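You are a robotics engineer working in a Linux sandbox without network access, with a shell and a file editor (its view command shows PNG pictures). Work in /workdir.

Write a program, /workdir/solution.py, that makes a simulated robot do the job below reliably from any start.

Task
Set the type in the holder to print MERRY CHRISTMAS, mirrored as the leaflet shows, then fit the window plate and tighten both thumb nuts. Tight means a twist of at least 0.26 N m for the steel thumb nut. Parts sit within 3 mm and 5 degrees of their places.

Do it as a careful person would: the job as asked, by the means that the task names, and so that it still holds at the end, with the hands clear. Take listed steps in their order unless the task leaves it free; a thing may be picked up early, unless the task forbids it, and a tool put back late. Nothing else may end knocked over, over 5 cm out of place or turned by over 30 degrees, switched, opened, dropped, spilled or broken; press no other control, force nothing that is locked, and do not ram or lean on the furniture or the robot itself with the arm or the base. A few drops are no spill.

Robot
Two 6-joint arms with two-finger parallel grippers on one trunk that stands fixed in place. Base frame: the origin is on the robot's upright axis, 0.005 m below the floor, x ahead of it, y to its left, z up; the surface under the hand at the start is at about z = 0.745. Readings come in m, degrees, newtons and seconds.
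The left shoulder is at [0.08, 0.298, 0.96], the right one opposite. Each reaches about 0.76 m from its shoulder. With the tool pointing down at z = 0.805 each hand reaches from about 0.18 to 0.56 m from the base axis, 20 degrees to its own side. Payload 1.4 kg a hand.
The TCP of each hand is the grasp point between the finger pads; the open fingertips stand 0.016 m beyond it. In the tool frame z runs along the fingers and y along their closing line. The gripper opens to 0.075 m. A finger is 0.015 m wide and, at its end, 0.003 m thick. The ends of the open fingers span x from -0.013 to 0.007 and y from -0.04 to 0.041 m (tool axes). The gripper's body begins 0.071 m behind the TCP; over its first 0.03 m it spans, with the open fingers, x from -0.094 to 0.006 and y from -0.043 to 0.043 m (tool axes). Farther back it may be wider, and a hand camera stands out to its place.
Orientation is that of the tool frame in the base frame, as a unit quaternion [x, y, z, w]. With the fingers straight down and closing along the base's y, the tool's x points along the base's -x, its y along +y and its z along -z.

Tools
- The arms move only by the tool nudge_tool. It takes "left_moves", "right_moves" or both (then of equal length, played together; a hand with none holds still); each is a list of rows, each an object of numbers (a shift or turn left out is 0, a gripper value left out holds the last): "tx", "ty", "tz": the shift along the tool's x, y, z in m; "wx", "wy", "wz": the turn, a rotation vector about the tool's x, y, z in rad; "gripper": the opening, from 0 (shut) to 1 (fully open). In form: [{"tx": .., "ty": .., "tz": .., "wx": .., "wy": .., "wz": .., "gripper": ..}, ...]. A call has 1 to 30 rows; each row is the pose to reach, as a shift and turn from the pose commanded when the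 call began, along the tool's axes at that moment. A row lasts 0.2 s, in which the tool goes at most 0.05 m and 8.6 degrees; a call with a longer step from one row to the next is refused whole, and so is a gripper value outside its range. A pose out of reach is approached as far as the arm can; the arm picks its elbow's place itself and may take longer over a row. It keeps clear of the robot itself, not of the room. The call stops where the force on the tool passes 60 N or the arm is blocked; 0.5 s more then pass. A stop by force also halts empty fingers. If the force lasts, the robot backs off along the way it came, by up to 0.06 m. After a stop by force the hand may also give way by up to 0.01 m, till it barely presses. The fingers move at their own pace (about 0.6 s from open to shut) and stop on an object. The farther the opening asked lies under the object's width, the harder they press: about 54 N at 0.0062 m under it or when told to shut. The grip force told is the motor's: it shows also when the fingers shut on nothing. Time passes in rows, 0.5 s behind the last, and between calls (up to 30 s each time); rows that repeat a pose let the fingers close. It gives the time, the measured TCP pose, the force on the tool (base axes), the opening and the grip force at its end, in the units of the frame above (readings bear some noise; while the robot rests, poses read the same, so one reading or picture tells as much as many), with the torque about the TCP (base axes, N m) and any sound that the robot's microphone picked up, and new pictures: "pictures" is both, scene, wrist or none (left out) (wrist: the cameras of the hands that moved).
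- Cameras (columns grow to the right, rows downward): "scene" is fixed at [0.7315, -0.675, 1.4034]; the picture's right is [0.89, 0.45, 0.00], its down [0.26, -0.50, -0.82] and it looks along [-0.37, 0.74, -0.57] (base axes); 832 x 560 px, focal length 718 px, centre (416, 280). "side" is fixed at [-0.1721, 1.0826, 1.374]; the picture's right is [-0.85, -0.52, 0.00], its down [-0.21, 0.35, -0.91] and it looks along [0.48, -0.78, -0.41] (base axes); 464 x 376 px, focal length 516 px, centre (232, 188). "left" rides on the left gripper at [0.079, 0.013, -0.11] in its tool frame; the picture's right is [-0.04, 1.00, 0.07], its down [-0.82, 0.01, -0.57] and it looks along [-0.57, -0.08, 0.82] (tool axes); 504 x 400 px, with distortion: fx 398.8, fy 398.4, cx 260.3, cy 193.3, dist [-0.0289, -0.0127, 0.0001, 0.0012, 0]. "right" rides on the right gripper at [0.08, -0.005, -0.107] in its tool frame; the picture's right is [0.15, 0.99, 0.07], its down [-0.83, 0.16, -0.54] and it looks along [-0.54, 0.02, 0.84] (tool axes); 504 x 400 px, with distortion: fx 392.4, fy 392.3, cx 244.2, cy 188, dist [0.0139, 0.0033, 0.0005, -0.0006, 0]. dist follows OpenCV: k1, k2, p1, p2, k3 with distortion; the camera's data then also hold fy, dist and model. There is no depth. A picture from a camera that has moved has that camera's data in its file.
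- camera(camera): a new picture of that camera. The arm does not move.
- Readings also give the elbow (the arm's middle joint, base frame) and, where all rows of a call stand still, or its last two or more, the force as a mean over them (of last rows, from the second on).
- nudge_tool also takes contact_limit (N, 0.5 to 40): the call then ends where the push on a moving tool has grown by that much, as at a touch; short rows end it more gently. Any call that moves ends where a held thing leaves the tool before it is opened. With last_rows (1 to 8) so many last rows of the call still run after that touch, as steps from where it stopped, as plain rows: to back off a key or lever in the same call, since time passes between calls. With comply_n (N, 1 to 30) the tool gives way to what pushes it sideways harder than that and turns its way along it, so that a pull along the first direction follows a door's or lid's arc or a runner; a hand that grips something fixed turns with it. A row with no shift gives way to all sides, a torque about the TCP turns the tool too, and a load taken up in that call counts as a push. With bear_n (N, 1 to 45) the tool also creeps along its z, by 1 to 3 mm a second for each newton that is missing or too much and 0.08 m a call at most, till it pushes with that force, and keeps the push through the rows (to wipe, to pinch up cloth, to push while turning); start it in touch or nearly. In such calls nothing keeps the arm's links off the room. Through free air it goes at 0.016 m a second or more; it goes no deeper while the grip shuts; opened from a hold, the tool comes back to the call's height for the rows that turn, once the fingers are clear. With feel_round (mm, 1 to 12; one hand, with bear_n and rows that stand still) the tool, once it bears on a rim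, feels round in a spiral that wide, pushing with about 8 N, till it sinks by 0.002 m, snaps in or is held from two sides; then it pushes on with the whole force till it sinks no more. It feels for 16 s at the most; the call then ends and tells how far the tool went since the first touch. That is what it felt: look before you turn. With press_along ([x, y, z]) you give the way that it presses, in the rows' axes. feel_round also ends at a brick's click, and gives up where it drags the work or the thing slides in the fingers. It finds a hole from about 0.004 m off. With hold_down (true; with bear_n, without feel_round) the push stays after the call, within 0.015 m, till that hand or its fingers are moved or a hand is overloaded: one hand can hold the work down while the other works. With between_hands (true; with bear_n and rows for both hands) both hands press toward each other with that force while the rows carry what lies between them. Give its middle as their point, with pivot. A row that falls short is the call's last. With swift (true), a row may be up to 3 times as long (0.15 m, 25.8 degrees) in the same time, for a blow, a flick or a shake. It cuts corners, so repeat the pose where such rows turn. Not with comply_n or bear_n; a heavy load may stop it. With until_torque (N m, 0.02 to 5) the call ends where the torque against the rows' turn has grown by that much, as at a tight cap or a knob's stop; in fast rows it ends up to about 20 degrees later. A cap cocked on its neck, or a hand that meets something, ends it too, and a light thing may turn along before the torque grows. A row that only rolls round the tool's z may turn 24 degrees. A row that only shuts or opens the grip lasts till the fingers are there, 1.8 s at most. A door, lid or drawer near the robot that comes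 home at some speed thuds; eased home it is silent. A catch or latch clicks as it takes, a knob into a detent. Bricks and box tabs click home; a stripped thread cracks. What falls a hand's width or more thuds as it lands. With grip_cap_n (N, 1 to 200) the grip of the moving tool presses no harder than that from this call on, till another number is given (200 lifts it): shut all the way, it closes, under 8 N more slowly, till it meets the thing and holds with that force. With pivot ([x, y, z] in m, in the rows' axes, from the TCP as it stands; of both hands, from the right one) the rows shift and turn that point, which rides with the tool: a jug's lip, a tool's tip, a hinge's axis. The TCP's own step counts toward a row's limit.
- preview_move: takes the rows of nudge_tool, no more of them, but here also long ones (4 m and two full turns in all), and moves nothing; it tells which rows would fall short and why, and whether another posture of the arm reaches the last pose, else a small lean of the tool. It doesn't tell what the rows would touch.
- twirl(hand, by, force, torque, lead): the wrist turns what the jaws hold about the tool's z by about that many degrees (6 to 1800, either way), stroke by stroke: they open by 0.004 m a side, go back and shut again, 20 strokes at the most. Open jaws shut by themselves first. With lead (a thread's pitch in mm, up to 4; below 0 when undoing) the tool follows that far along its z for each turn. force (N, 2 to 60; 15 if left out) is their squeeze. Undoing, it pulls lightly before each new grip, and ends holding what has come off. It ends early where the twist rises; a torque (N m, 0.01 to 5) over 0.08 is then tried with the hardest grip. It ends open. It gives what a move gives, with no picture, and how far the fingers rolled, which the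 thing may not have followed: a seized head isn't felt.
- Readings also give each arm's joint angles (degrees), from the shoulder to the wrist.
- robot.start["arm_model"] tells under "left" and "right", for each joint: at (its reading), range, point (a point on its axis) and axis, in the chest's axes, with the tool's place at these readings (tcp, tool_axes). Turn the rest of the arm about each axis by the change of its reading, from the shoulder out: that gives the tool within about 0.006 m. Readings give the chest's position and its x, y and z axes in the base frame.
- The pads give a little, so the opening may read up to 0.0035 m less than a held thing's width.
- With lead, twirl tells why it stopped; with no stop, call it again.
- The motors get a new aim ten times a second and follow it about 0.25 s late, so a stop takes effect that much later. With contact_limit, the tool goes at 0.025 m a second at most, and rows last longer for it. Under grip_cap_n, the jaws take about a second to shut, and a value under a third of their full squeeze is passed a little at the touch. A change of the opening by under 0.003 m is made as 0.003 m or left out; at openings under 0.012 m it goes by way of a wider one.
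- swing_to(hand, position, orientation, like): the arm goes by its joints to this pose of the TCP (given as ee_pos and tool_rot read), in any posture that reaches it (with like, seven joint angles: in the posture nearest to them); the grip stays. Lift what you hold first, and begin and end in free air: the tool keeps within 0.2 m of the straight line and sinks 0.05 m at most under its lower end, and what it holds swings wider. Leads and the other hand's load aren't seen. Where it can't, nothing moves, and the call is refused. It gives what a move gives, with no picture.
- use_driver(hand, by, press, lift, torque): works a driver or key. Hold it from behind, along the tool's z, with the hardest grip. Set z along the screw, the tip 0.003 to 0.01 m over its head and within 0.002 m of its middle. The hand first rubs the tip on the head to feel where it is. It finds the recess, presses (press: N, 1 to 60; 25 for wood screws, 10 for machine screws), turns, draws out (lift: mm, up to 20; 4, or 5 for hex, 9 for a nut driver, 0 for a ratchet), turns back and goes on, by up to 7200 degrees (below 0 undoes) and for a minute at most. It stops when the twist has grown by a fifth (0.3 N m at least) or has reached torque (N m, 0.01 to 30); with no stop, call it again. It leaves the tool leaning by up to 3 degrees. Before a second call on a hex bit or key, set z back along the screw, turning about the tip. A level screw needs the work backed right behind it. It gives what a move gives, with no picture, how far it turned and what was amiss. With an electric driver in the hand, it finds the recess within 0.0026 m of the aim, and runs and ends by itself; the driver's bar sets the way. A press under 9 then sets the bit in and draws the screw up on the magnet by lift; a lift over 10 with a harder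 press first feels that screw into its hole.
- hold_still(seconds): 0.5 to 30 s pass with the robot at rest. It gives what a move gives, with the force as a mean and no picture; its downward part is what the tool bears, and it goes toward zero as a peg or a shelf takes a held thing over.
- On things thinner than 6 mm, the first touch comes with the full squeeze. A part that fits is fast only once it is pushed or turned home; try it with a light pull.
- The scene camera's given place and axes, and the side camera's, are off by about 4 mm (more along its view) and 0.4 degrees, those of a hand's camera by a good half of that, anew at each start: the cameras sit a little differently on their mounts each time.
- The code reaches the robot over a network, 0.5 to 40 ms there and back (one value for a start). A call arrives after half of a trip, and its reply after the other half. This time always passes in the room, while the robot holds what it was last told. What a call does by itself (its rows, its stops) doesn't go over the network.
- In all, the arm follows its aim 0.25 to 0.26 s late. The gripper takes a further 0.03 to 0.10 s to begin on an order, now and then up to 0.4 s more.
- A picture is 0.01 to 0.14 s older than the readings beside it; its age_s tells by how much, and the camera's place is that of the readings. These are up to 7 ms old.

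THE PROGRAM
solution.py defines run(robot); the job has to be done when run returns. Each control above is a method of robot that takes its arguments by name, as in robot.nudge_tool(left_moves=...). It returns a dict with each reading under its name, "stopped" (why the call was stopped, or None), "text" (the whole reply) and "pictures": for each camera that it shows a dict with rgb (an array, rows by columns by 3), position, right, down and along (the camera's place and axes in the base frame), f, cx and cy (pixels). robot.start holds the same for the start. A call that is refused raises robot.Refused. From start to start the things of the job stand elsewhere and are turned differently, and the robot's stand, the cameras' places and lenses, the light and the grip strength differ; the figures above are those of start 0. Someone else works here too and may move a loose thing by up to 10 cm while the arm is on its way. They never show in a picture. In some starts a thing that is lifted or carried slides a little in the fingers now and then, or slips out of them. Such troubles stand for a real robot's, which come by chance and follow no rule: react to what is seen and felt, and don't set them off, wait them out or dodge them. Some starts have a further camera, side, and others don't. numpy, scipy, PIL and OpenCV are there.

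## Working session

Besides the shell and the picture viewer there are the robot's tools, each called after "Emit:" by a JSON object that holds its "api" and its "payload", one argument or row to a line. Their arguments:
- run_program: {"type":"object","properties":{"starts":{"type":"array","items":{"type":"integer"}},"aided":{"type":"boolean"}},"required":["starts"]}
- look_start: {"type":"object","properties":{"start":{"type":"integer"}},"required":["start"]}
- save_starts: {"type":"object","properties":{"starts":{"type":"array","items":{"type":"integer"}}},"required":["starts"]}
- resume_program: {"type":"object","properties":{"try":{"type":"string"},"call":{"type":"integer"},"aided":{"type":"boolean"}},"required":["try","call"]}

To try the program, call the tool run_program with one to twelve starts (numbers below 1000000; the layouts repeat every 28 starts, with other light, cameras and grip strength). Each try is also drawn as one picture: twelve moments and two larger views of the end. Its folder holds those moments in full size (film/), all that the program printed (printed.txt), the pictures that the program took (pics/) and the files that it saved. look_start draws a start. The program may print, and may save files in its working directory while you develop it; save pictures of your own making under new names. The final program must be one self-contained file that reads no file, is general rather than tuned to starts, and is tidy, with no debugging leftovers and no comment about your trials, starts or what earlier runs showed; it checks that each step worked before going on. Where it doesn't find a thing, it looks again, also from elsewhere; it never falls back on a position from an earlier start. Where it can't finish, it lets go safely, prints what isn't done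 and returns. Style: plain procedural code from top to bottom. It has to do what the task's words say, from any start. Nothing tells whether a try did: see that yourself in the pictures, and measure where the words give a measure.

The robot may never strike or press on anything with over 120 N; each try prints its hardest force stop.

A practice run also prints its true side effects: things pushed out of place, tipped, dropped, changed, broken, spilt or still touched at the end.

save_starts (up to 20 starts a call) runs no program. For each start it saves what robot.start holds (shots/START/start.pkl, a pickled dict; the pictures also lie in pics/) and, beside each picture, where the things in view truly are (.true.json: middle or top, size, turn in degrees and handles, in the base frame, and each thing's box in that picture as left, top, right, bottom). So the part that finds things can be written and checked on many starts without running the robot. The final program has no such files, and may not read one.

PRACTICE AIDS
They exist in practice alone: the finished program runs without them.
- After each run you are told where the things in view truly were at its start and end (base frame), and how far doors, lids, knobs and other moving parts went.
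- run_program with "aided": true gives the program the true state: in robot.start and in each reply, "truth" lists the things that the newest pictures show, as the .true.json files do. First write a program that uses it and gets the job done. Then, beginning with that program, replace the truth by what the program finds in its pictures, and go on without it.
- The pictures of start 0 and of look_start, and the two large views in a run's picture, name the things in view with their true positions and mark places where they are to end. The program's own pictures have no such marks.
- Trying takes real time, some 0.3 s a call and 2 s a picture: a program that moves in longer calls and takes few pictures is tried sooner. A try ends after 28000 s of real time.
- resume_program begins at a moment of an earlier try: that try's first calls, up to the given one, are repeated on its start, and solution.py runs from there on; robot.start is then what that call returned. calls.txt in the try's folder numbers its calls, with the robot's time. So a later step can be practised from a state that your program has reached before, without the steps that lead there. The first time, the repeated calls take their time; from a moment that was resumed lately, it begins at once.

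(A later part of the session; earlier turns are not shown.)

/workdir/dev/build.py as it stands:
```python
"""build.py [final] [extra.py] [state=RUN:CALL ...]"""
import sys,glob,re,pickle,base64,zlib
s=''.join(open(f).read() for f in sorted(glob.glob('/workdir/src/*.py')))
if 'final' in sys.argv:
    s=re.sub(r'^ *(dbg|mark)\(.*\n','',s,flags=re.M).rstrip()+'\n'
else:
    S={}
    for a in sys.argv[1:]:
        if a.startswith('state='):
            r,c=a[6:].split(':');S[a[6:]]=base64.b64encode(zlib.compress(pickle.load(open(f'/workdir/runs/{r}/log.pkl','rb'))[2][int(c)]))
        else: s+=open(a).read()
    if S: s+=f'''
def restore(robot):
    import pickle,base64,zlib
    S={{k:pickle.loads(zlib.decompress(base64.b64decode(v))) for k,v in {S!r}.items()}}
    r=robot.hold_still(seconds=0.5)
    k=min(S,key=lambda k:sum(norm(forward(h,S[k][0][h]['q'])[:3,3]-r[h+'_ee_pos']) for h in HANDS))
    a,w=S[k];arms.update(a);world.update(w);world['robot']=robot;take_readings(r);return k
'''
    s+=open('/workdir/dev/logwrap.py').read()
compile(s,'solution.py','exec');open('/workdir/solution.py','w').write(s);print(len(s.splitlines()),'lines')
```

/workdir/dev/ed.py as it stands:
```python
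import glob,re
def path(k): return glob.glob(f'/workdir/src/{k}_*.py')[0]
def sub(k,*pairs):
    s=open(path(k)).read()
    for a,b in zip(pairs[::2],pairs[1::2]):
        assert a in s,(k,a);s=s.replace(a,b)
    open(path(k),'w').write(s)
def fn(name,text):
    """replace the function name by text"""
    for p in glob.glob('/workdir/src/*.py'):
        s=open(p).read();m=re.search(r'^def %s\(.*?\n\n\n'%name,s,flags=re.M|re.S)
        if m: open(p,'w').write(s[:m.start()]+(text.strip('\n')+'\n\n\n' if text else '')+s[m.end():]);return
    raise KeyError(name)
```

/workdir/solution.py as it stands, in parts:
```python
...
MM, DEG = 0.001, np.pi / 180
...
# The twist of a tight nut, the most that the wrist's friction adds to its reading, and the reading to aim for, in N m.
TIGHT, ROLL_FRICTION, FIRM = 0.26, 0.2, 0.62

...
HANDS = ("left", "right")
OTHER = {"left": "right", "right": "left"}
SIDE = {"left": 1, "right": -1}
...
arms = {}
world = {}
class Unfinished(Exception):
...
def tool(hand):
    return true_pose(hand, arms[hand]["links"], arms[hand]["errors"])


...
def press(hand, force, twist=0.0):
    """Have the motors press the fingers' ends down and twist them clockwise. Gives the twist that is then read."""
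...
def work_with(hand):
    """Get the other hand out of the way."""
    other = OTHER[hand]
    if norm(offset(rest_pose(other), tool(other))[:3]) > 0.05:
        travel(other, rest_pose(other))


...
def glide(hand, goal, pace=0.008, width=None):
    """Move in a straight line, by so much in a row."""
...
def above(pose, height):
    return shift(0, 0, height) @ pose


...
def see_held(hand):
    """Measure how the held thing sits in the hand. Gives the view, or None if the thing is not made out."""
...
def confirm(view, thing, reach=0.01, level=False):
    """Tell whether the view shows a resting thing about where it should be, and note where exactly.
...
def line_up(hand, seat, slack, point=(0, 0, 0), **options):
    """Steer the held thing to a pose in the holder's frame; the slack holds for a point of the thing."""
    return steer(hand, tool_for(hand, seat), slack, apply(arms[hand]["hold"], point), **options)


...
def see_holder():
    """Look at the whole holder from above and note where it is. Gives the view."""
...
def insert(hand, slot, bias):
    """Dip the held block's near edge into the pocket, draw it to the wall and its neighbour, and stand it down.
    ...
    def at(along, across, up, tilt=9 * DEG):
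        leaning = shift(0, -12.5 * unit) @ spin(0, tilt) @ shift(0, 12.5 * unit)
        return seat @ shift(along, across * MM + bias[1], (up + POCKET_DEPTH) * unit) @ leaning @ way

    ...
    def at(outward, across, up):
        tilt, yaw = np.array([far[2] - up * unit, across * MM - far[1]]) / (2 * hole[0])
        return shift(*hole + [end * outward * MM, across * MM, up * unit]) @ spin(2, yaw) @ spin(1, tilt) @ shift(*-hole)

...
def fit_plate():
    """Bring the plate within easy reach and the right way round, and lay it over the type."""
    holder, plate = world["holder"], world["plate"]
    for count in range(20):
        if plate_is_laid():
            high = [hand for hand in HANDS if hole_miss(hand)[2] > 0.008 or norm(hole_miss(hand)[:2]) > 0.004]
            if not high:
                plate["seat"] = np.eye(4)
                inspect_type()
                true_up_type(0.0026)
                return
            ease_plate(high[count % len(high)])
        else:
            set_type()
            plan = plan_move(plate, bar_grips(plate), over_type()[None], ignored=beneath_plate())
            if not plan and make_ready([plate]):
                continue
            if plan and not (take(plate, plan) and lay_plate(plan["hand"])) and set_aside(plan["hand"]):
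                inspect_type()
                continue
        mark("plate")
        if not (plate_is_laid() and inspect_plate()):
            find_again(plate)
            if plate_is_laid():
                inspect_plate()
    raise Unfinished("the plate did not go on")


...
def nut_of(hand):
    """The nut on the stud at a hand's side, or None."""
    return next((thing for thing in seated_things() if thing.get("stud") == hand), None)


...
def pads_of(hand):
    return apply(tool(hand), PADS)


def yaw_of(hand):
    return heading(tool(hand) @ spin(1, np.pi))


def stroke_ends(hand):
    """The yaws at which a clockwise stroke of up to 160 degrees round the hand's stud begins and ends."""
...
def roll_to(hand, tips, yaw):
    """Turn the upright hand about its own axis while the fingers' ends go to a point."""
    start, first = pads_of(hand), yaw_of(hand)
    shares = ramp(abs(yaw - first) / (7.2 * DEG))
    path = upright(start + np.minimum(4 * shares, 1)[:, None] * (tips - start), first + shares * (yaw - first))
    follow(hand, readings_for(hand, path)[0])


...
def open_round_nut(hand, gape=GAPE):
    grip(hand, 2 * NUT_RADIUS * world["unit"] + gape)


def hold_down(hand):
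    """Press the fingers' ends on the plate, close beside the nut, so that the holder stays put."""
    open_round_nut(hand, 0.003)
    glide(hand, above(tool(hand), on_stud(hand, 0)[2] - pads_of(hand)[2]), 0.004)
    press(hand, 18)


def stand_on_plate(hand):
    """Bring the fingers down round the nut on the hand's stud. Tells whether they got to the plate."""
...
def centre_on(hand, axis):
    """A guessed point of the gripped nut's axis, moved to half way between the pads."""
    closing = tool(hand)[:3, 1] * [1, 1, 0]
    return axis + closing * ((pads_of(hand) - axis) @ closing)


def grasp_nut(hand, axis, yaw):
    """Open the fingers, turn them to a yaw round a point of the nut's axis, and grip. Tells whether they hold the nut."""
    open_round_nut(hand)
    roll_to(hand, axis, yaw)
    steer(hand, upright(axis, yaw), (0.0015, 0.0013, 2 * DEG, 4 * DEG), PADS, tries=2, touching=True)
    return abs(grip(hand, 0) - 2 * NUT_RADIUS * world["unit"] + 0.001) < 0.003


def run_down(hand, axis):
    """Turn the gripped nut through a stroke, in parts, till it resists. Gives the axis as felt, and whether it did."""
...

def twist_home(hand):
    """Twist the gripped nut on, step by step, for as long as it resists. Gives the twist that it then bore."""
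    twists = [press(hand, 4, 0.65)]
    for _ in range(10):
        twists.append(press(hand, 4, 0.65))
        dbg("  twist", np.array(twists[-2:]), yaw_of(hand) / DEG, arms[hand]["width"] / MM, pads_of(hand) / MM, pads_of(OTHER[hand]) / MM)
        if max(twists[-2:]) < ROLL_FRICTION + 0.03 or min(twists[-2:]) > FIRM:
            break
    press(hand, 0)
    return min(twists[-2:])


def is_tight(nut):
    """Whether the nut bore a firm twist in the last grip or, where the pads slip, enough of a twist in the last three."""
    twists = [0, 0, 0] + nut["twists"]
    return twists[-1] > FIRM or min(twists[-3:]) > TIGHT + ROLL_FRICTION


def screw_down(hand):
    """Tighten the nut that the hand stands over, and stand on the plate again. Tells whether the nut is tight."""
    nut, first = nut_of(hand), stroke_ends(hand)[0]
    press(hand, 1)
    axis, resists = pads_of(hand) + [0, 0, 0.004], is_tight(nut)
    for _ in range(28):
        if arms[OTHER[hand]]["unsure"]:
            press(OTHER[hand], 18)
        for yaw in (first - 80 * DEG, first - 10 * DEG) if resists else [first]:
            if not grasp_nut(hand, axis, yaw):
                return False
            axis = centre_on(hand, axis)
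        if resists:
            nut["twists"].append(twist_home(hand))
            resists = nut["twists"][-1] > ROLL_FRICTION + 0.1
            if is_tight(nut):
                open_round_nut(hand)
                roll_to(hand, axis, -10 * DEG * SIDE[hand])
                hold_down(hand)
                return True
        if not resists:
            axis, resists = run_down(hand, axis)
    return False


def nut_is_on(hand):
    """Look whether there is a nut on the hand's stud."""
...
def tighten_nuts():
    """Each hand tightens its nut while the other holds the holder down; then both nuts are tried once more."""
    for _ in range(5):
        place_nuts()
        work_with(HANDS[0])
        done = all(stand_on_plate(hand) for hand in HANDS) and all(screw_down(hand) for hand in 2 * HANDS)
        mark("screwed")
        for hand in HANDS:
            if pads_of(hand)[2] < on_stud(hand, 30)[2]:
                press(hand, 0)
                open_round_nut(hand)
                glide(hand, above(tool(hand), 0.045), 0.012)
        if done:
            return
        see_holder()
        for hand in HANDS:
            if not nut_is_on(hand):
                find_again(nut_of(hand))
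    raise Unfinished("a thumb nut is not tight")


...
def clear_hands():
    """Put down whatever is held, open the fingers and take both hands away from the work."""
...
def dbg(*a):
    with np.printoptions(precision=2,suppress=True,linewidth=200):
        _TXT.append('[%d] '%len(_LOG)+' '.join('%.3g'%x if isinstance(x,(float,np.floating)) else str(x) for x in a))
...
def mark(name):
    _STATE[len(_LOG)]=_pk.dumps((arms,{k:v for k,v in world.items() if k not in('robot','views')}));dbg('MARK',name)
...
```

```bash
cd /workdir && cat src/j_handle.py src/k_arrange.py src/l_type.py
```

```text
# ---------------------------------------------------------------- taking and putting down

def refit(view, thing, spread, reach, axes=np.eye(3), turns=(np.eye(4),)):
    """Find a thing in one view near where it should be. Gives its merit and pose."""
    shape, pose, covers = whole_shape(thing), thing["pose"], covers_for(thing)
    sparse = dict(shape, edges=shape["edges"][::1 + len(shape["edges"]) // 400])
    line = middle_of(thing) - view["pose"][:3, 3]
    across = np.cross(line, view["pose"][:3, 1])
    plane = np.array([across, np.cross(line, across), line])
    shifts, trials = square_shifts(reach, 0.001) @ (plane / norm(plane, axis=1)[:, None]), []
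    if thing["kind"] == "nut":
        spread = (*spread[:2], 0.0002, 0.002, 0.002, 0.002)
    for start in shift(*middle_of(thing)) @ turns @ shift(*-middle_of(thing)) @ pose:
        start = shift(*shifts[merits([view], sparse, start, shifts, covers).argmax()]) @ start
        found = fit([view], shape, start, spread, (4, 2.5, 1.5), covers, axes, pose)[0]
        trials.append((merit([view], shape, found, covers), found))
    return max(trials, key=lambda trial: trial[0])


def glide(hand, goal, pace=0.008, width=None):
    """Move in a straight line, by so much in a row."""
    start = tool(hand)
    step = offset(goal, start)
    rows = 2 + int(norm(step * np.repeat((1, 0.12), 3)) / pace)
    shares = np.sin(np.linspace(0, np.pi / 2, rows + 1)[1:]) ** 1.5
    path = readings_for(hand, np.array([displaced(start, step * share) for share in shares]))[0]
    return follow(hand, np.clip(path, *JOINT_RANGE), width)


def above(pose, height):
    return shift(0, 0, height) @ pose


def held_pose(hand):
    return tool(hand) @ arms[hand]["hold"]


def see_held(hand):
    """Measure how the held thing sits in the hand. Gives the view, or None if the thing is not made out."""
    arm, thing, pose = arms[hand], arms[hand]["held"], tool(hand)
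    if not thing:
        return None
    view, thing["pose"] = look(hand), held_pose(hand)
    scale = {"block": 8, "nut": 0, "plate": 2}[thing["kind"]] * DEG
    for angles in ((0, -1, 1), (0, -2, 2, -3.5, 3.5)):
        turns = [pose_of(np.zeros(3), turn(pose[:3, 1] * angle * scale)) for angle in angles]
        score, found = refit(view, thing, (0.003, 0.002, 0.003, 0.02, 0.1 * angles[-1], 0.02), 0.01, pose[:3, :3], turns)
        if score > 0.42:
            break
    dbg("  held", score, offset(inv(pose) @ found, arm["hold"]) / np.repeat((MM, DEG), 3))
    if score < (0.25 if thing["kind"] == "plate" else 0.33):
        return None
    thing["pose"], arm["hold"] = found, inv(pose) @ found
    return view


def relocate(thing, pose):
    """Note a thing's new pose; what sits in the holder goes with it."""
    thing["pose"] = pose
    for other in seated_things() if thing is world["holder"] else ():
        other["pose"] = pose @ other["seat"]


def confirm(view, thing, reach=0.01, level=False):
    """Tell whether the view shows a resting thing about where it should be, and note where exactly.

    level: its height and tilt are known already."""
    small = thing["kind"] in ("block", "nut")
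    spread = np.array((0.003, 0.003, 0.002, 0.02, 0.02, 0.1) if small else (0.005, 0.005, 0.001, 0.005, 0.005, 0.05))
    spread[2:5] *= 0.01 if level else 1
    score, pose = refit(view, thing, spread, reach, turns=spin(2, np.array([0, -1, 1]) * (8 if small else 2) * DEG))
    dbg("  confirm", thing["kind"], score, offset(pose, thing["pose"]) / np.repeat((MM, DEG), 3))
    seen = score > (0.38 if small else 0.3) and not (thing["sign"] and proof(view, dict(thing, pose=pose)) < -0.85)
    if seen:
        relocate(thing, pose)
    return seen


def close_on(thing, plan, force=25):
    """Grip a thing as planned, after a last look at it. Tells whether that worked; if not, the hand is clear again."""
    hand, arm = plan["hand"], arms[plan["hand"]]
    travel(hand, above(thing["pose"] @ plan["grip"], 0.04), FULL_OPENING)
    if not confirm(look(hand), thing):
        return False
    flat = thing["kind"] == "plate" and thing["pose"][2, 3] < MAT_TOP + 0.005
    pose, slack = above(thing["pose"] @ plan["grip"], 0.002 * flat), np.array([0.001, 0.0014, 2 * DEG, 1.5 * DEG])
    glide(hand, above(pose, 0.024), width=plan["width"] + GAPE)
    glide(hand, pose)
    if not steer(hand, pose, slack, tries=2):
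        steer(hand, pose, slack * (2, 1.2, 2, 2), tries=3, touching=True)
    if flat:
        press(hand, 2.5)
    hold = inv(tool(hand)) @ thing["pose"]
    arm["hold"] = squared(hold) if thing["kind"] == "block" else hold
    width = grip(hand, 0, force)
    dbg("  gripped", width / MM, plan["width"] / MM)
    if 0.3 * plan["width"] < width < plan["width"] + 0.002:
        return True
    world["failed"].append(pose)
    let_go(hand, max(GAPE, plan["width"] + GAPE - width))
    return False


def let_go(hand, gape=GAPE):
    pose, arms[hand]["held"] = tool(hand), None
    grip(hand, arms[hand]["width"] + gape)
    glide(hand, above(pose, 0.045), 0.012)


def take(thing, plan):
    """Pick a thing up as planned. Tells whether the hand then holds it."""
    hand = plan["hand"]
    dbg("TAKE", thing["kind"], thing["sign"], middle_of(thing) / MM, hand, plan["cost"], "to", plan["goal"][:3, 3] / MM, "lean", np.arccos(-(thing["pose"] @ plan["grip"])[2, 2].clip(-1, 1)) / DEG)
    work_with(hand)
    if not close_on(thing, plan, 200 if thing["kind"] == "plate" else 25):
        return False
    arms[hand]["held"] = thing
    glide(hand, above(tool(hand), 0.045), 0.012)
    if not arms[hand]["held"]:
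        world["failed"].append(thing["pose"] @ plan["grip"])
    return bool(arms[hand]["held"])


def carry(hand, goal):
    """Carry the held thing to a pose in the air. Tells whether it is still in the hand."""
    thing = arms[hand]["held"]
    if thing:
        travel(hand, goal @ inv(arms[hand]["hold"]))
        thing["pose"] = held_pose(hand)
    return bool(arms[hand]["held"])


def put_down(hand, goal):
    """Set the held thing down. Tells whether it is then seen there."""
    thing = arms[hand]["held"]
    if not carry(hand, above(goal, 0.03)):
        return False
    see_held(hand)
    glide(hand, above(goal, -0.001) @ inv(arms[hand]["hold"]), 0.006)
    let_go(hand)
    if goal[2, 2] > 0.9:
        foot = apply(goal, thing["shape"]["corners"])[:, 2].min()
        goal = shift(*goal[:2, 3], foot) @ spin(2, heading(goal))
    thing["pose"] = goal
    return confirm(look(hand), thing)


def over_holder(hand):
    """The held thing's pose in the holder's frame."""
    return inv(world["holder"]["pose"]) @ held_pose(hand)


def tool_for(hand, seat):
    """The tool pose that gives the held thing this pose in the holder's frame."""
    return world["holder"]["pose"] @ seat @ inv(arms[hand]["hold"])


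def line_up(hand, seat, slack, point=(0, 0, 0), **options):
    """Steer the held thing to a pose in the holder's frame; the slack holds for a point of the thing."""
    return steer(hand, tool_for(hand, seat), slack, apply(arms[hand]["hold"], point), **options)


def sinks(hand, seat, point=(0, 0, 0)):
    """Lower the held thing gently to a pose in the holder's frame. Tells whether its point gets that low."""
    glide(hand, tool_for(hand, seat), 0.003)
    miss = apply(over_holder(hand), point) - apply(seat, point)
    dbg("  sinks", miss / MM)
    return miss[2] < 0.0023 and bool(arms[hand]["held"])


def rise_to(hand, height, point=(0, 0, 0)):
    """Lift the held thing straight up till its point is so high above the holder."""
    glide(hand, above(tool(hand), height - apply(over_holder(hand), point)[2]), 0.006)


# ---------------------------------------------------------------- bringing things within easy reach

def ready_poses(thing):
    """Poses on free spots from which a thing can go straight to its place in the holder, and their costs."""
    if thing["kind"] == "plate":
        return plate_stages(thing)
    if thing["kind"] == "nut":
        return handy_poses(thing, np.eye(4), [(hand, upright_grips(thing)[0]) for hand in HANDS if not nut_of(hand)])
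    return handy_poses(thing, np.eye(4), zip(HANDS, setting_grips(thing)[::3]))


def plan_ready(thing, ignored=()):
    """A move that makes a thing ready. A lying block is stood up by the wrist, or first laid where that can be done."""
    if thing["kind"] == "plate":
        grips = bar_grips(thing) + corner_grips(thing)
        return plan_move(thing, grips, *ready_poses(thing), ignored=[*ignored, *beneath_plate()])
    grips, (goals, costs) = carrying_grips(thing), ready_poses(thing)
    if thing["kind"] == "nut" or not is_lying(thing):
        return plan_move(thing, grips, goals, costs, ignored=ignored)
    alignment = np.array([-pose[:3, 2] @ thing["pose"][:3, 2] for pose, _, _ in grips])
    axis, corners = np.abs(thing["pose"][2, :2]).argmin(), thing["shape"]["corners"]
    angles = np.array([0, 1, -1, 2, -2]) * (11, 8)[axis] * DEG
    tilts = [above(tilt, -apply(tilt, corners)[:, 2].min()) for tilt in spin(axis, angles)]
    plan = plan_move(thing, [one for one, along in zip(grips, alignment) if along > 0.4 and one[2] < 2.5],
                     np.vstack([goals @ tilt for tilt in tilts]), (costs + 3 * np.abs(angles)[:, None]).ravel(), ignored=ignored)
    steep = min((one for one, along in zip(grips, alignment) if along > 0.62), key=lambda one: one[2], default=grips[0])
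    flat = pose_of(np.zeros(3), np.round(spin(2, -heading(thing["pose"][:, 2:]))[:3, :3] @ thing["pose"][:3, :3]))
    flat = spin(1, 8 * DEG * (axis == 0)) @ flat
    return plan or plan_move(thing, grips, *handy_poses(thing, flat, [(hand, steep) for hand in HANDS]), ignored=ignored)


def shunt(thing, plan):
    """Move a thing to a free spot and make sure how it lies afterwards."""
    there = take(thing, plan) and put_down(plan["hand"], plan["goal"])
    if not there or thing["kind"] == "block" and not thing["sign"] and not is_lying(thing):
        find_again(thing)
    mark("shunted")


def make_ready(things):
    """Do one move toward making one of the things ready, if need be by taking away what hems it in."""
    for thing in things:
        plan = plan_ready(thing)
        if plan:
            shunt(thing, plan)
            return True
    for thing in things:
        others = [other for other in loose_things(("block", "nut", "plate")) if other is not thing]
        plan = plan_ready(thing, others)
        if plan:
            points = hand_places(plan["hand"], thing["pose"] @ plan["grip"], plan["width"] + GAPE)
            for other in others:
                plan = box_distances(points, other).min() < 0.006 and plan_ready(other)
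                if plan:
                    shunt(other, plan)
                    return True
    return False


def stud_place(side, height):
    return np.array([side * STUD_X, 0, height]) * world["unit"]


def holder_goal():
    """A pose of the holder, wholly on the mat or wholly before it, at which upright hands reach all of it."""
    mat, edge = world["mat"], -world["mat size"][1]
    poses = []
    for across, floor in ((edge + 0.04, MAT_TOP), (edge - 0.066, TABLE_TOP)):
        pose = mat @ shift(0, across, floor - MAT_TOP + HOLDER_HEIGHT * world["unit"])
        poses.append(pose @ shift(-pose[1, 3] / pose[1, 0]))
    on_mat, before = poses
    return shift(max(0.4 - on_mat[0, 3], 0)) @ on_mat if on_mat[0, 3] < 0.43 else shift(min(0.39 - before[0, 3], 0)) @ before


def holder_way(goal):
    """Poses of the holder, two centimetres apart, from where it is to the goal."""
    start = world["holder"]["pose"]
    step = offset(goal, start)
    return [displaced(start, step * share) for share in np.linspace(0, 1, 3 + int(norm(step[:3]) / 0.02))]


def slide_holder(goal):
    """Take the holder by its studs, one in each hand, and walk it to the goal just above the mat."""
    holder, plans = world["holder"], []
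    for hand in HANDS:
        stud = apply(holder["pose"], stud_place(-SIDE[hand], 11))
        grips = [(grip_pose(stud, spin(2, yaw * DEG)[:3, 1], pitch * DEG), 0.012, pitch * DEG)
                 for yaw in range(-60, 61, 15) for pitch in range(0, 56, 5)]
        plans.append(plan_move(holder, grips, goal[None], hands=[hand]))
    if not all(plans):
        raise Unfinished("the holder is out of reach")
    work_with(HANDS[0])
    holding = [plan["hand"] for plan in plans if close_on(holder, plan, 20)]
    if len(holding) == 2:
        carrying = {hand: inv(holder["pose"]) @ tool(hand) for hand in HANDS}
        height = max(holder["pose"][2, 3], goal[2, 3]) + 0.012
        for pose in [above(pose, height - pose[2, 3]) for pose in holder_way(goal)] + [goal]:
            if all(arms[hand]["width"] > 0.002 for hand in HANDS):
                for hand in HANDS:
                    glide(hand, pose @ carrying[hand], 0.015)
                relocate(holder, pose)
    for hand in holding:
        let_go(hand)


def see_holder():
    """Look at the whole holder from above and note where it is. Gives the view."""
    holder = world["holder"]
    hand = max(HANDS, key=lambda hand: norm(offset(rest_pose(hand), tool(hand))[:3]))
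    for reach in (0.12, 0.2, 0):
        for view in close_views(apply(holder["pose"], holder["shape"]["corners"]), 1, hand):
            score, pose, _ = fit_holder(view, whole_shape(holder), holder["pose"], covers_for(holder))
            if score > 0.45:
                covers = [(thing["shape"]["boxes"], pose @ thing["seat"]) for thing in seated_things()] + covers_for(holder)
                relocate(holder, fit([view], holder["shape"], pose, np.repeat((0.001, 0.002), 3), (2.5, 1.5), covers)[0])
                return view
        if reach:
            place = holder["pose"][:2, 3]
            views = views_of_area(np.maximum(place - reach, (0.2, -0.5)), place + reach)[:5]
            poses = holder["pose"] @ spin(2, np.arange(-45, 46, 1.5) * DEG)
            shape = whole_shape(holder)
            relocate(holder, search_outline(views, dict(shape, edges=shape["edges"][::4]), poses, reach, 0.002)[0][1])
    raise Unfinished("the holder was lost from sight")


def bring_holder_near():
    """Clear a way for the holder and move it to where the hands can work on it."""
    holder, goal = world["holder"], holder_goal()
    for _ in range(30):
        if np.all(np.abs(offset(goal, holder["pose"])) < (0.025, 0.035, 0.005, 2.5 * DEG, 2.5 * DEG, 10 * DEG)):
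            world["reserved"] = []
            return
        world["reserved"] = [dict(holder, pose=pose) for pose in holder_way(goal)[1:]]
        in_way = [thing for thing in loose_things() if min(
            box_distances(apply(thing["pose"], thing["shape"]["corners"]), one).min() for one in world["reserved"]) < 0.014]
        dbg("IN WAY", [thing["sign"] for thing in in_way], goal[:3, 3])
        if not in_way:
            slide_holder(goal)
            see_holder()
            mark("slid")
        elif not make_ready(in_way):
            break
    raise Unfinished("the holder could not be brought within reach")


# ---------------------------------------------------------------- setting the type

def slot_seat(slot):
    """A slot's pose in the holder."""
    row, k = slot
    return shift(*np.array([(len(ROWS[row]) // 2 - k) * 17.5, POCKET_Y[row], -POCKET_DEPTH]) * world["unit"])


def set_blocks():
    return {thing["slot"]: thing for thing in seated_things() if thing["kind"] == "block"}


def off_slot(block):
    """How far along its row a set block is from its place."""
    return (block["seat"] - slot_seat(block["slot"]))[0, 3]


def packed(slot, side):
    """How far from its place a slot's block is when the row is pushed together toward one side (1 or -1)."""
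    row, k = slot
    before = k if side > 0 else len(ROWS[row]) - 1 - k
    return side * (POCKET_ENDS[row] - (before + 0.5) * BLOCK_WIDTH) * world["unit"] - slot_seat(slot)[0, 3]


def free_stretch(slot):
    """How far from its place, to either side, a slot's block has room."""
    (row, k), limits = slot, []
    for side in (-1, 1):
        neighbour = set_blocks().get((row, k - side))
        at_end = not 0 <= k - side < len(ROWS[row])
        limits.append(off_slot(neighbour) + side * 0.5 * world["unit"] if neighbour else
                      packed(slot, side) if at_end else side * 0.012)
    return limits


def open_slots():
    """The slots that may be filled next: each row grows from both ends, so that its play is left for the last block."""
    slots = []
    for row, text in enumerate(ROWS):
        empty = [k for k in range(len(text)) if (row, k) not in set_blocks()]
        slots += [(row, k) for k in sorted(set(empty[:1] + empty[-1:])) if k != len(text) // 2 or len(empty) == 1]
    return slots


def inspect_type():
    """Look how each set block sits. One that does not stand in its pocket counts as loose again."""
    view, holder = see_holder(), world["holder"]
    shifts = square_shifts(0.008, 0.0008) @ holder["pose"][:3, :3].T
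    for slot, block in set_blocks().items():
        face = dict(block["shape"], edges=top_edges(block))
        pose = shift(*shifts[merits([view], face, block["pose"], shifts).argmax()]) @ block["pose"]
        pose = fit([view], face, pose, (0.003, 0.003, 0.0001, 0.002, 0.002, 0.1), (2, 1.5), axes=holder["pose"][:3, :3])[0]
        block["merit"] = merit([view], face, pose)
        seen = proof(view, dict(block, pose=pose)) > (-0.85 if block["merit"] > 0.5 else 0.6)
        if seen:
            block.update(pose=pose, seat=inv(holder["pose"]) @ pose)
        if "seat" not in world["plate"] and (not seen or abs((block["seat"] - slot_seat(slot))[1, 3]) > 0.0022):
            dbg("UNSEATED", slot, block["merit"], (block["seat"] - slot_seat(slot))[:3, 3] / MM)
            del block["seat"]
            if not seen:
                find_again(block)
    dbg("  type", *["%s %.1f %.1f %.0f %.2f;" % (b["sign"], off_slot(b) / MM, (b["seat"] - slot_seat(s))[1, 3] / MM, wrap(heading(b["seat"]), np.pi) / DEG, b["merit"]) for s, b in sorted(set_blocks().items())])


def shift_block(block, along):
    """Ease a set block off the pocket's floor, move it to so far from its place, and square it."""
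    holder = world["holder"]
    way = spin(2, np.pi * (block["seat"][0, 0] < 0))
    change = inv(block["seat"]) @ slot_seat(block["slot"]) @ shift(along, 0, 0.0018) @ way
    plan = plan_move(block, setting_grips(block), block["pose"][None], ignored=[holder] + seated_things())
    dbg("SHIFT", block["slot"], off_slot(block) / MM, along / MM)
    if plan:
        hand = plan["hand"]
        work_with(hand)
        if close_on(block, plan):
            goal = block["pose"] @ change @ inv(arms[hand]["hold"])
            steer(hand, goal, (0.0005, 0.0009, 2 * DEG, 1 * DEG), tries=5, touching=True)
            let_go(hand, 0.008)
    inspect_type()


def plan_setting(block, slot):
    holder, ways = world["holder"], spin(2, np.array([0, np.pi] if block["sign"] in "HI*" else [0]))
    if block["pose"][2, 2] > 0.99:
        return plan_move(block, setting_grips(block), holder["pose"] @ slot_seat(slot) @ ways, ignored=seated_things())


def insert(hand, slot, bias):
    """Dip the held block's near edge into the pocket, draw it to the wall and its neighbour, and stand it down.

    bias: how far to aim off, along and across the row. Tells whether it went in; if not, it is lifted out again."""
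    arm, holder, unit, seat = arms[hand], world["holder"], world["unit"], slot_seat(slot)
    block, outward, (low, high) = arm["held"], np.sign(seat[0, 3]), free_stretch(slot)
    way = spin(2, np.pi * (arm["hold"][0, 0] * SIDE[hand] > 0))
    room = min((high - low) / 2, 0.0045)
    entry = (high - room if outward > 0 else low + room) + bias[0]
    final = packed(slot, outward) + 0.0005 * outward if outward else entry

    def at(along, across, up, tilt=9 * DEG):
        leaning = shift(0, -12.5 * unit) @ spin(0, tilt) @ shift(0, 12.5 * unit)
        return seat @ shift(along, across * MM + bias[1], (up + POCKET_DEPTH) * unit) @ leaning @ way

    def go(place, sideways, height, **options):
        line_up(hand, place, (sideways * MM, height * MM, 1.5 * DEG, 0.7 * DEG), **options)

    def see_pocket():
        block["pose"] = held_pose(hand)
        confirm(look(hand), holder, 0.003)
        return (inv(seat) @ over_holder(hand))[:3, 3]

    if norm(offset(over_holder(hand), seat)[:3]) > 0.06:
        carry(hand, holder["pose"] @ at(entry, 2.5, 34))
    view = see_held(hand)
    if not (view and confirm(view, holder)):
        return False
    go(at(entry, 2.5, 26), room / MM / 4, 1.5, tries=4)
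    if sinks(hand, at(entry, 2.5, 17)) and sinks(hand, at(entry, 2.5, 4)):
        see_pocket()
        go(at(entry, 2.5, 3), 1.2, 2, tries=2, touching=True)
        go(at(entry, 2.5, -2.2), 1.5, 0.9, tries=2, touching=True)
        dbg("  dipped", offset(inv(seat) @ over_holder(hand), way) / np.repeat((MM, DEG), 3))
        go(at(final, -1.3, -2.5), 0.8, 1.2, tries=2, touching=True)
        go(at(final, -1.3, -6.5), 0.5, 1, tries=1, touching=True)
        dbg("  down", offset(inv(seat) @ over_holder(hand), way) / np.repeat((MM, DEG), 3))
        glide(hand, tool_for(hand, at(final, 0, -8, 0)), 0.004)
        along, across, up = see_pocket()
        dbg("  SEATED", slot, offset(inv(seat) @ over_holder(hand), way) / np.repeat((MM, DEG), 3))
        if up < 0.003 and arm["held"]:
            block.update(slot=slot, seat=seat @ shift(along) @ way)
            relocate(holder, holder["pose"])
            let_go(hand, 0.008)
            return True
    rise_to(hand, 32 * unit)
    return False


def set_aside(hand):
    """Put down what the hand holds, on a free spot. Tells whether it is then seen there."""
    thing = arms[hand]["held"]
    if not thing:
        return False
    goals, costs = plate_stages(thing) if thing["kind"] == "plate" else spot_poses(thing, held_pose(hand))
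    costs = costs + strain(hand, goals @ inv(arms[hand]["hold"]))
    return put_down(hand, goals[costs.argmin()])


def set_block(block, slot, plan):
    """Take a block to its slot. If it does not go in, it is put aside."""
    hand = plan["hand"]
    if take(block, plan):
        for bias in np.array([(0, 0), (0, -1), (1.2, 1.2), (-1.2, -2)]) * MM:
            if not arms[hand]["held"] or insert(hand, slot, bias):
                break
    lost = "seat" not in block and not set_aside(hand)
    inspect_type()
    if lost:
        find_again(block)
    mark("set")


def make_gap(slot):
    """If a slot's neighbours leave it too little room, push one of them aside. Tells whether it did."""
    (row, k), (low, high) = slot, free_stretch(slot)
    gains = [(side * (packed(block["slot"], side) - off_slot(block)), side, block) for side in (-1, 1)
             for block in [set_blocks().get((row, k - side))] if block]
    gain, side, block = max(gains, key=lambda one: one[0], default=(0, 0, None))
    if high - low < 0.0032 and gain > 0.0009:
        shift_block(block, packed(block["slot"], side) + side * 0.0005)
        return True
    return False


def true_up_type(slack):
    """Even out the rows till every block is square and within the slack of its place."""
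    for _ in range(8):
        errors = {slot: max(abs(off_slot(block)) / slack, abs(wrap(heading(block["seat"]), np.pi)) / (3.5 * DEG))
                  for slot, block in set_blocks().items()}
        if open_slots() or max(errors.values()) < 1:
            return
        block = set_blocks()[max(errors, key=errors.get)]
        shift_block(block, 0.0006 * np.sign(off_slot(block)))


def set_type():
    """Fill both rows."""
    searches = 0
    for _ in range(90):
        if not open_slots():
            true_up_type(0.0021)
        slots = open_slots()
        if not slots:
            return
        bring_holder_near()
        blocks = loose_things(["block"])
        pairs = [(block, (row, k)) for row, k in slots for block in blocks if block["sign"] == ROWS[row][k]]
        plans = [(plan_setting(block, slot), block, slot) for block, slot in pairs]
        plan, block, slot = min((one for one in plans if one[0]), key=lambda one: one[0]["cost"], default=[None] * 3)
        if plan:
            if not make_gap(slot):
                set_block(block, slot, plan)
        elif not make_ready([block for block, _ in pairs] + [block for block in blocks if not block["sign"]]):
            searches += 1
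            if searches > 3:
                break
            find_all_again()
    raise Unfinished("not every block could be found and set")
```

```bash
cd /workdir && cat dev/logwrap.py dev/g.sh; grep -n "twist\|part\|standing" runs/028_start9/dbg.txt | tail -90 | cut -c1-170
```

```text
# ---- development logging
import pickle as _pk, time as _tm, traceback as _tb, builtins as _bi
_LOG=[];_TXT=[];_STATE={}
def dbg(*a):
    with np.printoptions(precision=2,suppress=True,linewidth=200):
        _TXT.append('[%d] '%len(_LOG)+' '.join('%.3g'%x if isinstance(x,(float,np.floating)) else str(x) for x in a))
class _Rec:
    def __init__(s,r): s._r=r;s.start=r.start;s.Refused=r.Refused
    def __getattr__(s,n):
        def f(**k):
            try: r=getattr(s._r,n)(**k)
            except s._r.Refused as e:
                _LOG.append((n,k,str(e)));dbg('REFUSED',n,e);raise
            _LOG.append((n,k,_pack(r)))
            if r.get('stopped'): dbg('STOPPED',r['stopped'])
            odd={a:b for a,b in r.items() if not a.startswith(('left_','right_','chest','left joints allow','right joints allow')) and a not in('stopped','text','pictures','clock','taken','truth')}
            if odd: dbg('SAID',n,odd)
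            return r
        return f
def _pack(r):
    d={a:b for a,b in r.items() if a not in('text','pictures')}
    d['pictures']={k:dict(c,rgb=cv2.imencode('.png',c['rgb'])[1]) for k,c in r.get('pictures',{}).items()}
    return d
def mark(name):
    _STATE[len(_LOG)]=_pk.dumps((arms,{k:v for k,v in world.items() if k not in('robot','views')}));dbg('MARK',name)
_run=run
def run(robot):
    t=_tm.time();c=_tm.process_time()
    try: _run(_Rec(robot))
    except Exception: dbg(_tb.format_exc());_bi.print(_tb.format_exc()[-300:])
    _bi.print('real %.0f cpu %.0f'%(_tm.time()-t,_tm.process_time()-c))
    _pk.dump((_pack(robot.start),_LOG,_STATE),open('log.pkl','wb'));open('dbg.txt','w').write('\n'.join(_TXT)+'\n')
#!/bin/bash
# g.sh run from to pattern [width]
awk -v a=$2 -v b=$3 '{if(match($0,/^\[[0-9]+\]/))n=substr($0,2,RLENGTH-2)+0; if(n>=a&&n<=b)print}' /workdir/runs/$1/dbg.txt | grep -E "$4" | sed -E 's/np.float64//g;s/array//g;s/([1-9][0-9]*\.[0-9])[0-9]+/\1/g;s/([0-9]{3})\.[0-9]*/\1/g;s/(0\.[0-9]{2})[0-9]+/\1/g;s/\[ +/[/g;s/ +\]/]/g' | tr -s ' ' | cut -c1-${5:-160}
246:[314]   twist [0.49 0.46] 10.6 26.8 [358.28 129.46 768.28] [ 372.8  -114.22  765.19]
247:[315]   twist [0.46 0.51] 5.67 26.8 [357.46 129.06 768.16] [ 372.85 -114.31  765.19]
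248:[316]   twist [0.51 0.63] 1.55 26.8 [356.93 129.18 768.14] [ 372.87 -114.3   765.19]
249:[317]   twist [0.63 0.67] -2.52 26.8 [356.19 129.06 768.01] [ 372.87 -114.3   765.19]
251:[328]   part -1.15 26.8 [-1.75  1.2  -0.89] [ 373.32 -113.58  770.87] [358.08 131.57 765.26]
252:[329]   part -0.867 26.8 [-0.67  1.53 -1.13] [ 371.38 -112.93  770.87] [358.12 131.56 765.25]
253:[330]   part -0.99 26.8 [-0.24  0.77 -1.57] [ 370.51 -111.53  770.87] [358.14 131.62 765.25]
254:[331]   part -1.38 26.8 [ 0.32  1.18 -1.71] [ 370.62 -110.81  770.87] [358.07 131.35 765.26]
257:[336]   part -0.71 26.8 [ 0.51  1.93 -0.67] [ 371.41 -110.14  770.87] [358.34 131.29 765.21]
258:[337]   part -0.775 26.8 [ 1.66  0.8  -0.94] [ 371.29 -110.1   770.87] [358.37 131.28 765.21]
259:[338]   part -0.747 26.8 [ 1.57 -0.21 -1.49] [ 371.38 -110.25  770.87] [358.37 131.28 765.21]
260:[339]   part -1.04 26.8 [ 1.03 -1.5  -1.44] [ 371.39 -110.22  770.87] [358.4  131.26 765.2 ]
262:[343]   part -0.714 26.8 [ 0.41  1.52 -0.21] [ 370.3  -110.74  770.87] [358.45 131.31 765.19]
263:[344]   part -0.885 26.8 [ 1.23  1.2  -0.31] [ 370.22 -110.72  770.87] [358.45 131.31 765.19]
264:[345]   part -0.88 26.8 [ 1.48 -0.45 -0.55] [ 370.03 -110.4   770.87] [358.65 131.21 765.17]
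265:[346]   part -1.21 26.8 [ 1.62 -1.39 -0.65] [ 369.99 -110.62  770.87] [358.65 131.21 765.17]
267:[350]   part -0.842 26.5 [0.56 0.51 0.3 ] [ 370.65 -110.24  770.87] [358.91 131.12 765.13]
268:[351]   part -0.733 26.5 [0.65 0.54 0.1 ] [ 371.   -110.36  770.87] [358.91 131.12 765.13]
269:[352]   part -0.851 26.5 [ 0.54 -0.18 -0.14] [ 370.93 -110.26  770.87] [358.94 131.12 765.09]
270:[353]   part -1.04 26.5 [ 0.26 -0.66 -0.23] [ 370.92 -110.35  770.87] [358.94 131.12 765.09]
272:[357]   part -0.853 26.5 [0.54 1.34 0.24] [ 371.11 -110.35  770.87] [359.05 131.09 765.07]
273:[358]   part -0.73 26.5 [1.3  1.19 0.14] [ 371.19 -110.38  770.87] [359.05 131.09 765.07]
274:[359]   part -0.825 26.5 [ 1.19  0.04 -0.21] [ 371.02 -110.1   770.87] [359.05 131.09 765.07]
275:[360]   part -1.07 26.5 [ 0.96 -1.92 -0.3 ] [ 371.05 -109.89  770.87] [359.05 131.09 765.07]
277:[364]   part -0.839 26.5 [0.61 1.55 0.17] [ 370.75 -110.2   770.87] [359.05 131.1  765.13]
278:[365]   part -0.704 26.5 [ 1.77  1.24 -0.06] [ 370.84 -110.23  770.87] [359.08 131.09 765.12]
279:[366]   part -0.815 26.5 [ 1.42 -0.52 -0.43] [ 370.78 -110.12  770.87] [359.08 131.09 765.12]
280:[367]   part -1.02 26.5 [ 0.79 -1.27 -0.47] [ 370.73 -110.42  770.87] [359.08 131.09 765.12]
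283:[372]   part -0.845 26.5 [0.18 1.82 0.07] [ 370.53 -110.59  770.87] [359.16 131.14 765.11]
284:[373]   part -0.907 26.5 [ 1.77  0.83 -0.03] [ 370.14 -110.46  770.87] [359.18 131.13 765.11]
285:[374]   part -0.917 26.5 [ 1.8  -0.26 -0.57] [ 370.25 -110.64  770.87] [359.18 131.13 765.11]
286:[375]   part -1.13 26.5 [ 0.83 -1.06 -0.63] [ 370.25 -110.62  770.87] [359.18 131.13 765.11]
288:[379]   part -0.786 26.5 [0.16 1.13 0.37] [ 370.34 -110.6   770.87] [359.47 130.98 765.12]
289:[380]   part -0.851 26.5 [0.7  0.96 0.25] [ 370.16 -110.54  770.87] [359.5  130.97 765.12]
290:[381]   part -0.749 26.5 [ 0.99  0.1  -0.19] [ 369.92 -110.16  770.87] [359.5  130.97 765.12]
291:[382]   part -1.21 26.5 [ 0.91 -1.57 -0.15] [ 369.96 -109.91  770.87] [359.5  130.97 765.12]
294:[387]   part -0.698 26.5 [0.98 1.51 0.18] [ 369.66 -110.15  770.87] [359.59 130.97 765.15]
295:[388]   part -0.837 26.5 [ 1.4   1.09 -0.14] [ 370.09 -110.3   770.87] [359.62 130.95 765.15]
296:[389]   part -0.657 26.5 [ 1.89 -0.63 -0.56] [ 369.99 -110.13  770.87] [359.62 130.95 765.15]
297:[390]   part -1.09 26.5 [ 1.49 -2.03 -0.44] [ 369.94 -110.47  770.87] [359.62 130.95 765.15]
299:[394]   part -0.803 26.5 [0.24 1.86 0.76] [ 369.48 -110.73  770.87] [360.02 131.09 765.23]
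300:[395]   part -0.735 26.5 [1.85 0.63 0.6 ] [ 369.15 -110.62  770.87] [360.02 131.09 765.23]
301:[396]   part -0.943 26.5 [1.68 0.34 0.21] [ 369.37 -110.99  770.87] [360.1  131.06 765.25]
302:[397]   part -1.14 26.5 [ 1.31 -1.9   0.17] [ 369.46 -110.4   770.87] [360.1  131.06 765.25]
306:[403]   part -0.83 26.5 [0.61 2.25 0.41] [ 369.71 -110.39  770.87] [360.2  131.04 765.26]
307:[404]   part -0.704 26.5 [1.77 1.68 0.3 ] [ 369.59 -110.35  770.87] [360.2  131.04 765.26]
308:[405]   part -0.786 26.5 [ 2.25 -0.71  0.16] [ 369.32 -109.92  770.87] [360.2  131.04 765.26]
309:[406]   part -1.21 26.5 [ 1.39 -2.1  -0.1 ] [ 369.27 -110.27  770.87] [360.2  131.04 765.26]
312:[411]   part -0.831 26.5 [ 0.33  1.72 -0.04] [ 369.19 -110.41  770.87] [360.45 130.91 765.38]
313:[412]   part -0.752 26.5 [1.48 1.03 0.12] [ 368.97 -110.34  770.87] [360.45 130.91 765.38]
314:[413]   part -0.85 26.5 [ 1.45 -0.39 -0.18] [ 368.92 -110.25  770.87] [360.52 130.87 765.41]
315:[414]   part -1.11 26.5 [ 1.17 -1.86 -0.45] [ 368.9  -110.42  770.87] [360.52 130.87 765.41]
319:[420]   part -0.637 26.5 [0.13 1.61 0.02] [ 368.64 -110.64  770.87] [360.65 130.81 765.38]
320:[421]   part -0.175 26.5 [ 1.71  0.16 -0.01] [ 368.28 -110.52  770.87] [360.58 130.84 765.4 ]
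323:[429]   twist [0.31 0.39] 91.7 26.8 [ 367.31 -110.98  770.07] [360.83 131.09 765.38]
324:[430]   twist [0.39 0.49] 86.6 26.8 [ 367.31 -111.06  769.93] [360.83 131.09 765.38]
325:[431]   twist [0.49 0.54] 82 26.8 [ 367.38 -111.26  769.92] [360.86 131.07 765.37]
326:[432]   twist [0.54 0.56] 77.8 26.8 [ 367.4  -111.21  769.71] [360.86 131.07 765.37]
327:[433]   twist [0.56 0.6 ] 73.7 26.8 [ 367.43 -111.22  769.57] [360.86 131.07 765.37]
328:[434]   twist [0.6 0.6] 69.2 26.8 [ 367.44 -111.43  769.36] [360.86 131.07 765.37]
329:[435]   twist [0.6  0.52] 64 26.8 [ 367.46 -111.53  769.13] [360.86 131.07 765.37]
330:[436]   twist [0.52 0.47] 58.3 26.8 [ 367.95 -111.24  768.86] [360.86 131.07 765.37]
331:[437]   twist [0.47 0.6 ] 53.5 26.5 [ 368.2  -110.7   768.67] [360.89 131.06 765.37]
332:[438]   twist [0.6  0.59] 48.4 26.5 [ 368.41 -110.68  768.57] [360.89 131.06 765.37]
337:[449]   twist [0.54 0.39] 92.6 26.8 [ 366.18 -109.79  770.11] [360.94 131.04 765.36]
338:[450]   twist [0.39 0.54] 88 26.5 [ 366.43 -109.45  769.81] [360.94 131.04 765.36]
339:[451]   twist [0.54 0.56] 83.5 26.5 [ 366.45 -109.51  769.5 ] [360.94 131.04 765.36]
340:[452]   twist [0.56 0.47] 78.5 26.8 [ 366.7  -109.65  769.21] [361.02 131.   765.35]
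341:[453]   twist [0.47 0.51] 73.5 26.8 [ 366.84 -109.75  768.94] [361.02 131.   765.35]
342:[454]   twist [0.51 0.68] 69.2 26.8 [ 366.78 -110.06  768.64] [361.02 131.   765.35]
343:[455]   twist [0.68 0.69] 65.3 26.8 [ 366.64 -110.29  768.48] [361.02 131.   765.35]
348:[472]   twist [0.54 0.66] 32.4 26.5 [362.23 130.39 768.16] [ 364.51 -111.43  765.29]
349:[473]   twist [0.66 0.6 ] 28.3 26.5 [361.37 129.92 767.95] [ 364.51 -111.43  765.29]
350:[474]   twist [0.6  0.51] 23.8 26.8 [360.76 129.9  767.96] [ 364.51 -111.43  765.29]
351:[475]   twist [0.51 0.42] 18.9 26.8 [359.53 129.21 767.88] [ 364.51 -111.43  765.29]
352:[476]   twist [0.42 0.72] 15.4 26.8 [359.38 129.02 768.04] [ 364.51 -111.43  765.29]
353:[477]   twist [0.72 0.72] 12.2 27 [358.74 129.1  767.91] [ 364.51 -111.43  765.29]
358:[494]   twist [0.6 0.5] 94.6 26.8 [ 363.76 -109.69  770.52] [364.23 131.43 765.43]
359:[495]   twist [0.5  0.41] 89.5 26.8 [ 363.97 -109.47  770.19] [364.23 131.43 765.43]
360:[496]   twist [0.41 0.52] 84.6 26.8 [ 364.18 -109.11  769.91] [364.23 131.43 765.43]
361:[497]   twist [0.52 0.6 ] 80.6 26.8 [ 364.3  -109.19  769.69] [364.28 131.41 765.44]
362:[498]   twist [0.6  0.57] 75.8 26.8 [ 364.59 -109.05  769.39] [364.28 131.41 765.44]
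363:[499]   twist [0.57 0.46] 70.4 26.8 [ 364.62 -108.95  769.11] [364.3  131.47 765.44]
364:[500]   twist [0.46 0.59] 66 26.8 [ 364.62 -109.44  768.9 ] [364.32 131.46 765.45]
365:[501]   twist [0.59 0.66] 62.1 26.8 [ 364.79 -109.63  768.73] [364.32 131.46 765.45]
366:[502]   twist [0.66 0.58] 57.5 26.8 [ 364.85 -110.    768.5 ] [364.32 131.46 765.45]
367:[503]   twist [0.58 0.44] 51.9 26.8 [ 363.95 -110.98  768.31] [364.4  131.5  765.48]
372:[514]   twist [0.63 0.64] 95.2 26.8 [ 362.91 -109.65  770.85] [364.58 131.52 765.54]
384:[549]   standing left [ 0.1   0.56 -2.03]
389:[557]   standing right [ 0.16 -0.28 -1.61]
```

```bash
cd /workdir && python - <<'E'
import sys;sys.path.insert(0,'dev')
from ed import *
sub('m','''            view = see_held(hand)
            if not (view and confirm(view, holder, 0.006)):
                break
            line_up(hand, at(outward''','''            view = see_held(hand)
            if view:
                confirm(view, holder, 0.006)
            elif not arms[hand]["held"]:
                break
            line_up(hand, at(outward''',
'''    holder, plate = world["holder"], world["plate"]
    for count in range(20):''','''    plate = world["plate"]
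    for count in range(20):''')
fn('twist_home','''
def twist_home(hand):
    """Twist the gripped nut on, step by step, for as long as it resists. Gives the twist that it bore.

    The readings rise and fall as the knurls slip past the pads."""
    twists = [press(hand, 4, 0.65)]
    for _ in range(10):
        twists.append(press(hand, 4, 0.65))
        borne = sorted(twists[-5:])[-2]
        dbg("  twist", np.array(twists[-2:]), yaw_of(hand) / DEG, arms[hand]["width"] / MM, pads_of(hand) / MM, pads_of(OTHER[hand]) / MM)
        if max(twists[-2:]) < ROLL_FRICTION + 0.03 or borne > FIRM:
            break
    press(hand, 0)
    return borne
''')
sub('a','0.26, 0.2, 0.62','0.26, 0.2, 0.58')
fn('screw_down','''
def screw_down(hand):
    """Tighten the nut that the hand stands over as far as it goes. Tells whether the hand then stands on the plate again."""
    nut, first = nut_of(hand), stroke_ends(hand)[0]
    press(hand, 1)
    axis, resists, hard_grips = pads_of(hand) + [0, 0, 0.004], is_tight(nut), 0
    for _ in range(28):
        if arms[OTHER[hand]]["unsure"]:
            press(OTHER[hand], 18)
        for yaw in (first - 80 * DEG, first - 10 * DEG) if resists else [first]:
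            if not grasp_nut(hand, axis, yaw):
                return False
            axis = centre_on(hand, axis)
        if resists:
            nut["twists"].append(twist_home(hand))
            resists = nut["twists"][-1] > ROLL_FRICTION + 0.1
            hard_grips += resists
            if is_tight(nut) or hard_grips > 5:
                open_round_nut(hand)
                roll_to(hand, axis, -10 * DEG * SIDE[hand])
                hold_down(hand)
                return True
        if not resists:
            axis, resists = run_down(hand, axis)
    return False
''')
sub('n','''        if done:
            return
        see_holder()''','''        if done and all(is_tight(nut_of(hand)) for hand in HANDS):
            return
        see_holder()''')
E
cat > dev/r2.py <<'E'
def undo_test():
    work_with('left');see_holder()
    work_with('left')
    if not all(stand_on_plate(h) for h in HANDS): return
    for h in HANDS:
        press(h,1);axis=pads_of(h)+[0,0,0.004];first,last=stroke_ends(h)
        for yaw in (last+90*DEG,last+20*DEG): grasp_nut(h,axis,yaw);axis=centre_on(h,axis)
        out=[];y0=yaw_of(h)
        for k in range(5):
            t=press(h,4,-0.65);out.append('%.0f:%.2f'%((yaw_of(h)-y0)/DEG,-t))
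        print('undo',h,*out)
        press(h,0);open_round_nut(h);roll_to(h,axis,-10*DEG*SIDE[h]);hold_down(h)
    for h in HANDS: press(h,0);open_round_nut(h);glide(h,above(tool(h),0.045),0.012)
_job=run
def run(robot):
    _job(robot);mark('end')
    if all(nut_of(h) for h in HANDS):
        print([np.round(nut_of(h)['twists'],2).tolist() for h in HANDS])
        undo_test();clear_hands()
E
python dev/build.py final && python dev/names.py; awk 'length>125{print FILENAME": "FNR": "length}' solution.py | head -40; python dev/build.py dev/r2.py
```

```text
2399 lines
unused globals: ['run']
unused locals calibrate {'misses'}
long lines: 0
solution.py: 735: 126
solution.py: 774: 127
solution.py: 951: 128
solution.py: 1058: 128
solution.py: 1364: 126
solution.py: 1661: 129
solution.py: 2002: 126
2491 lines
```

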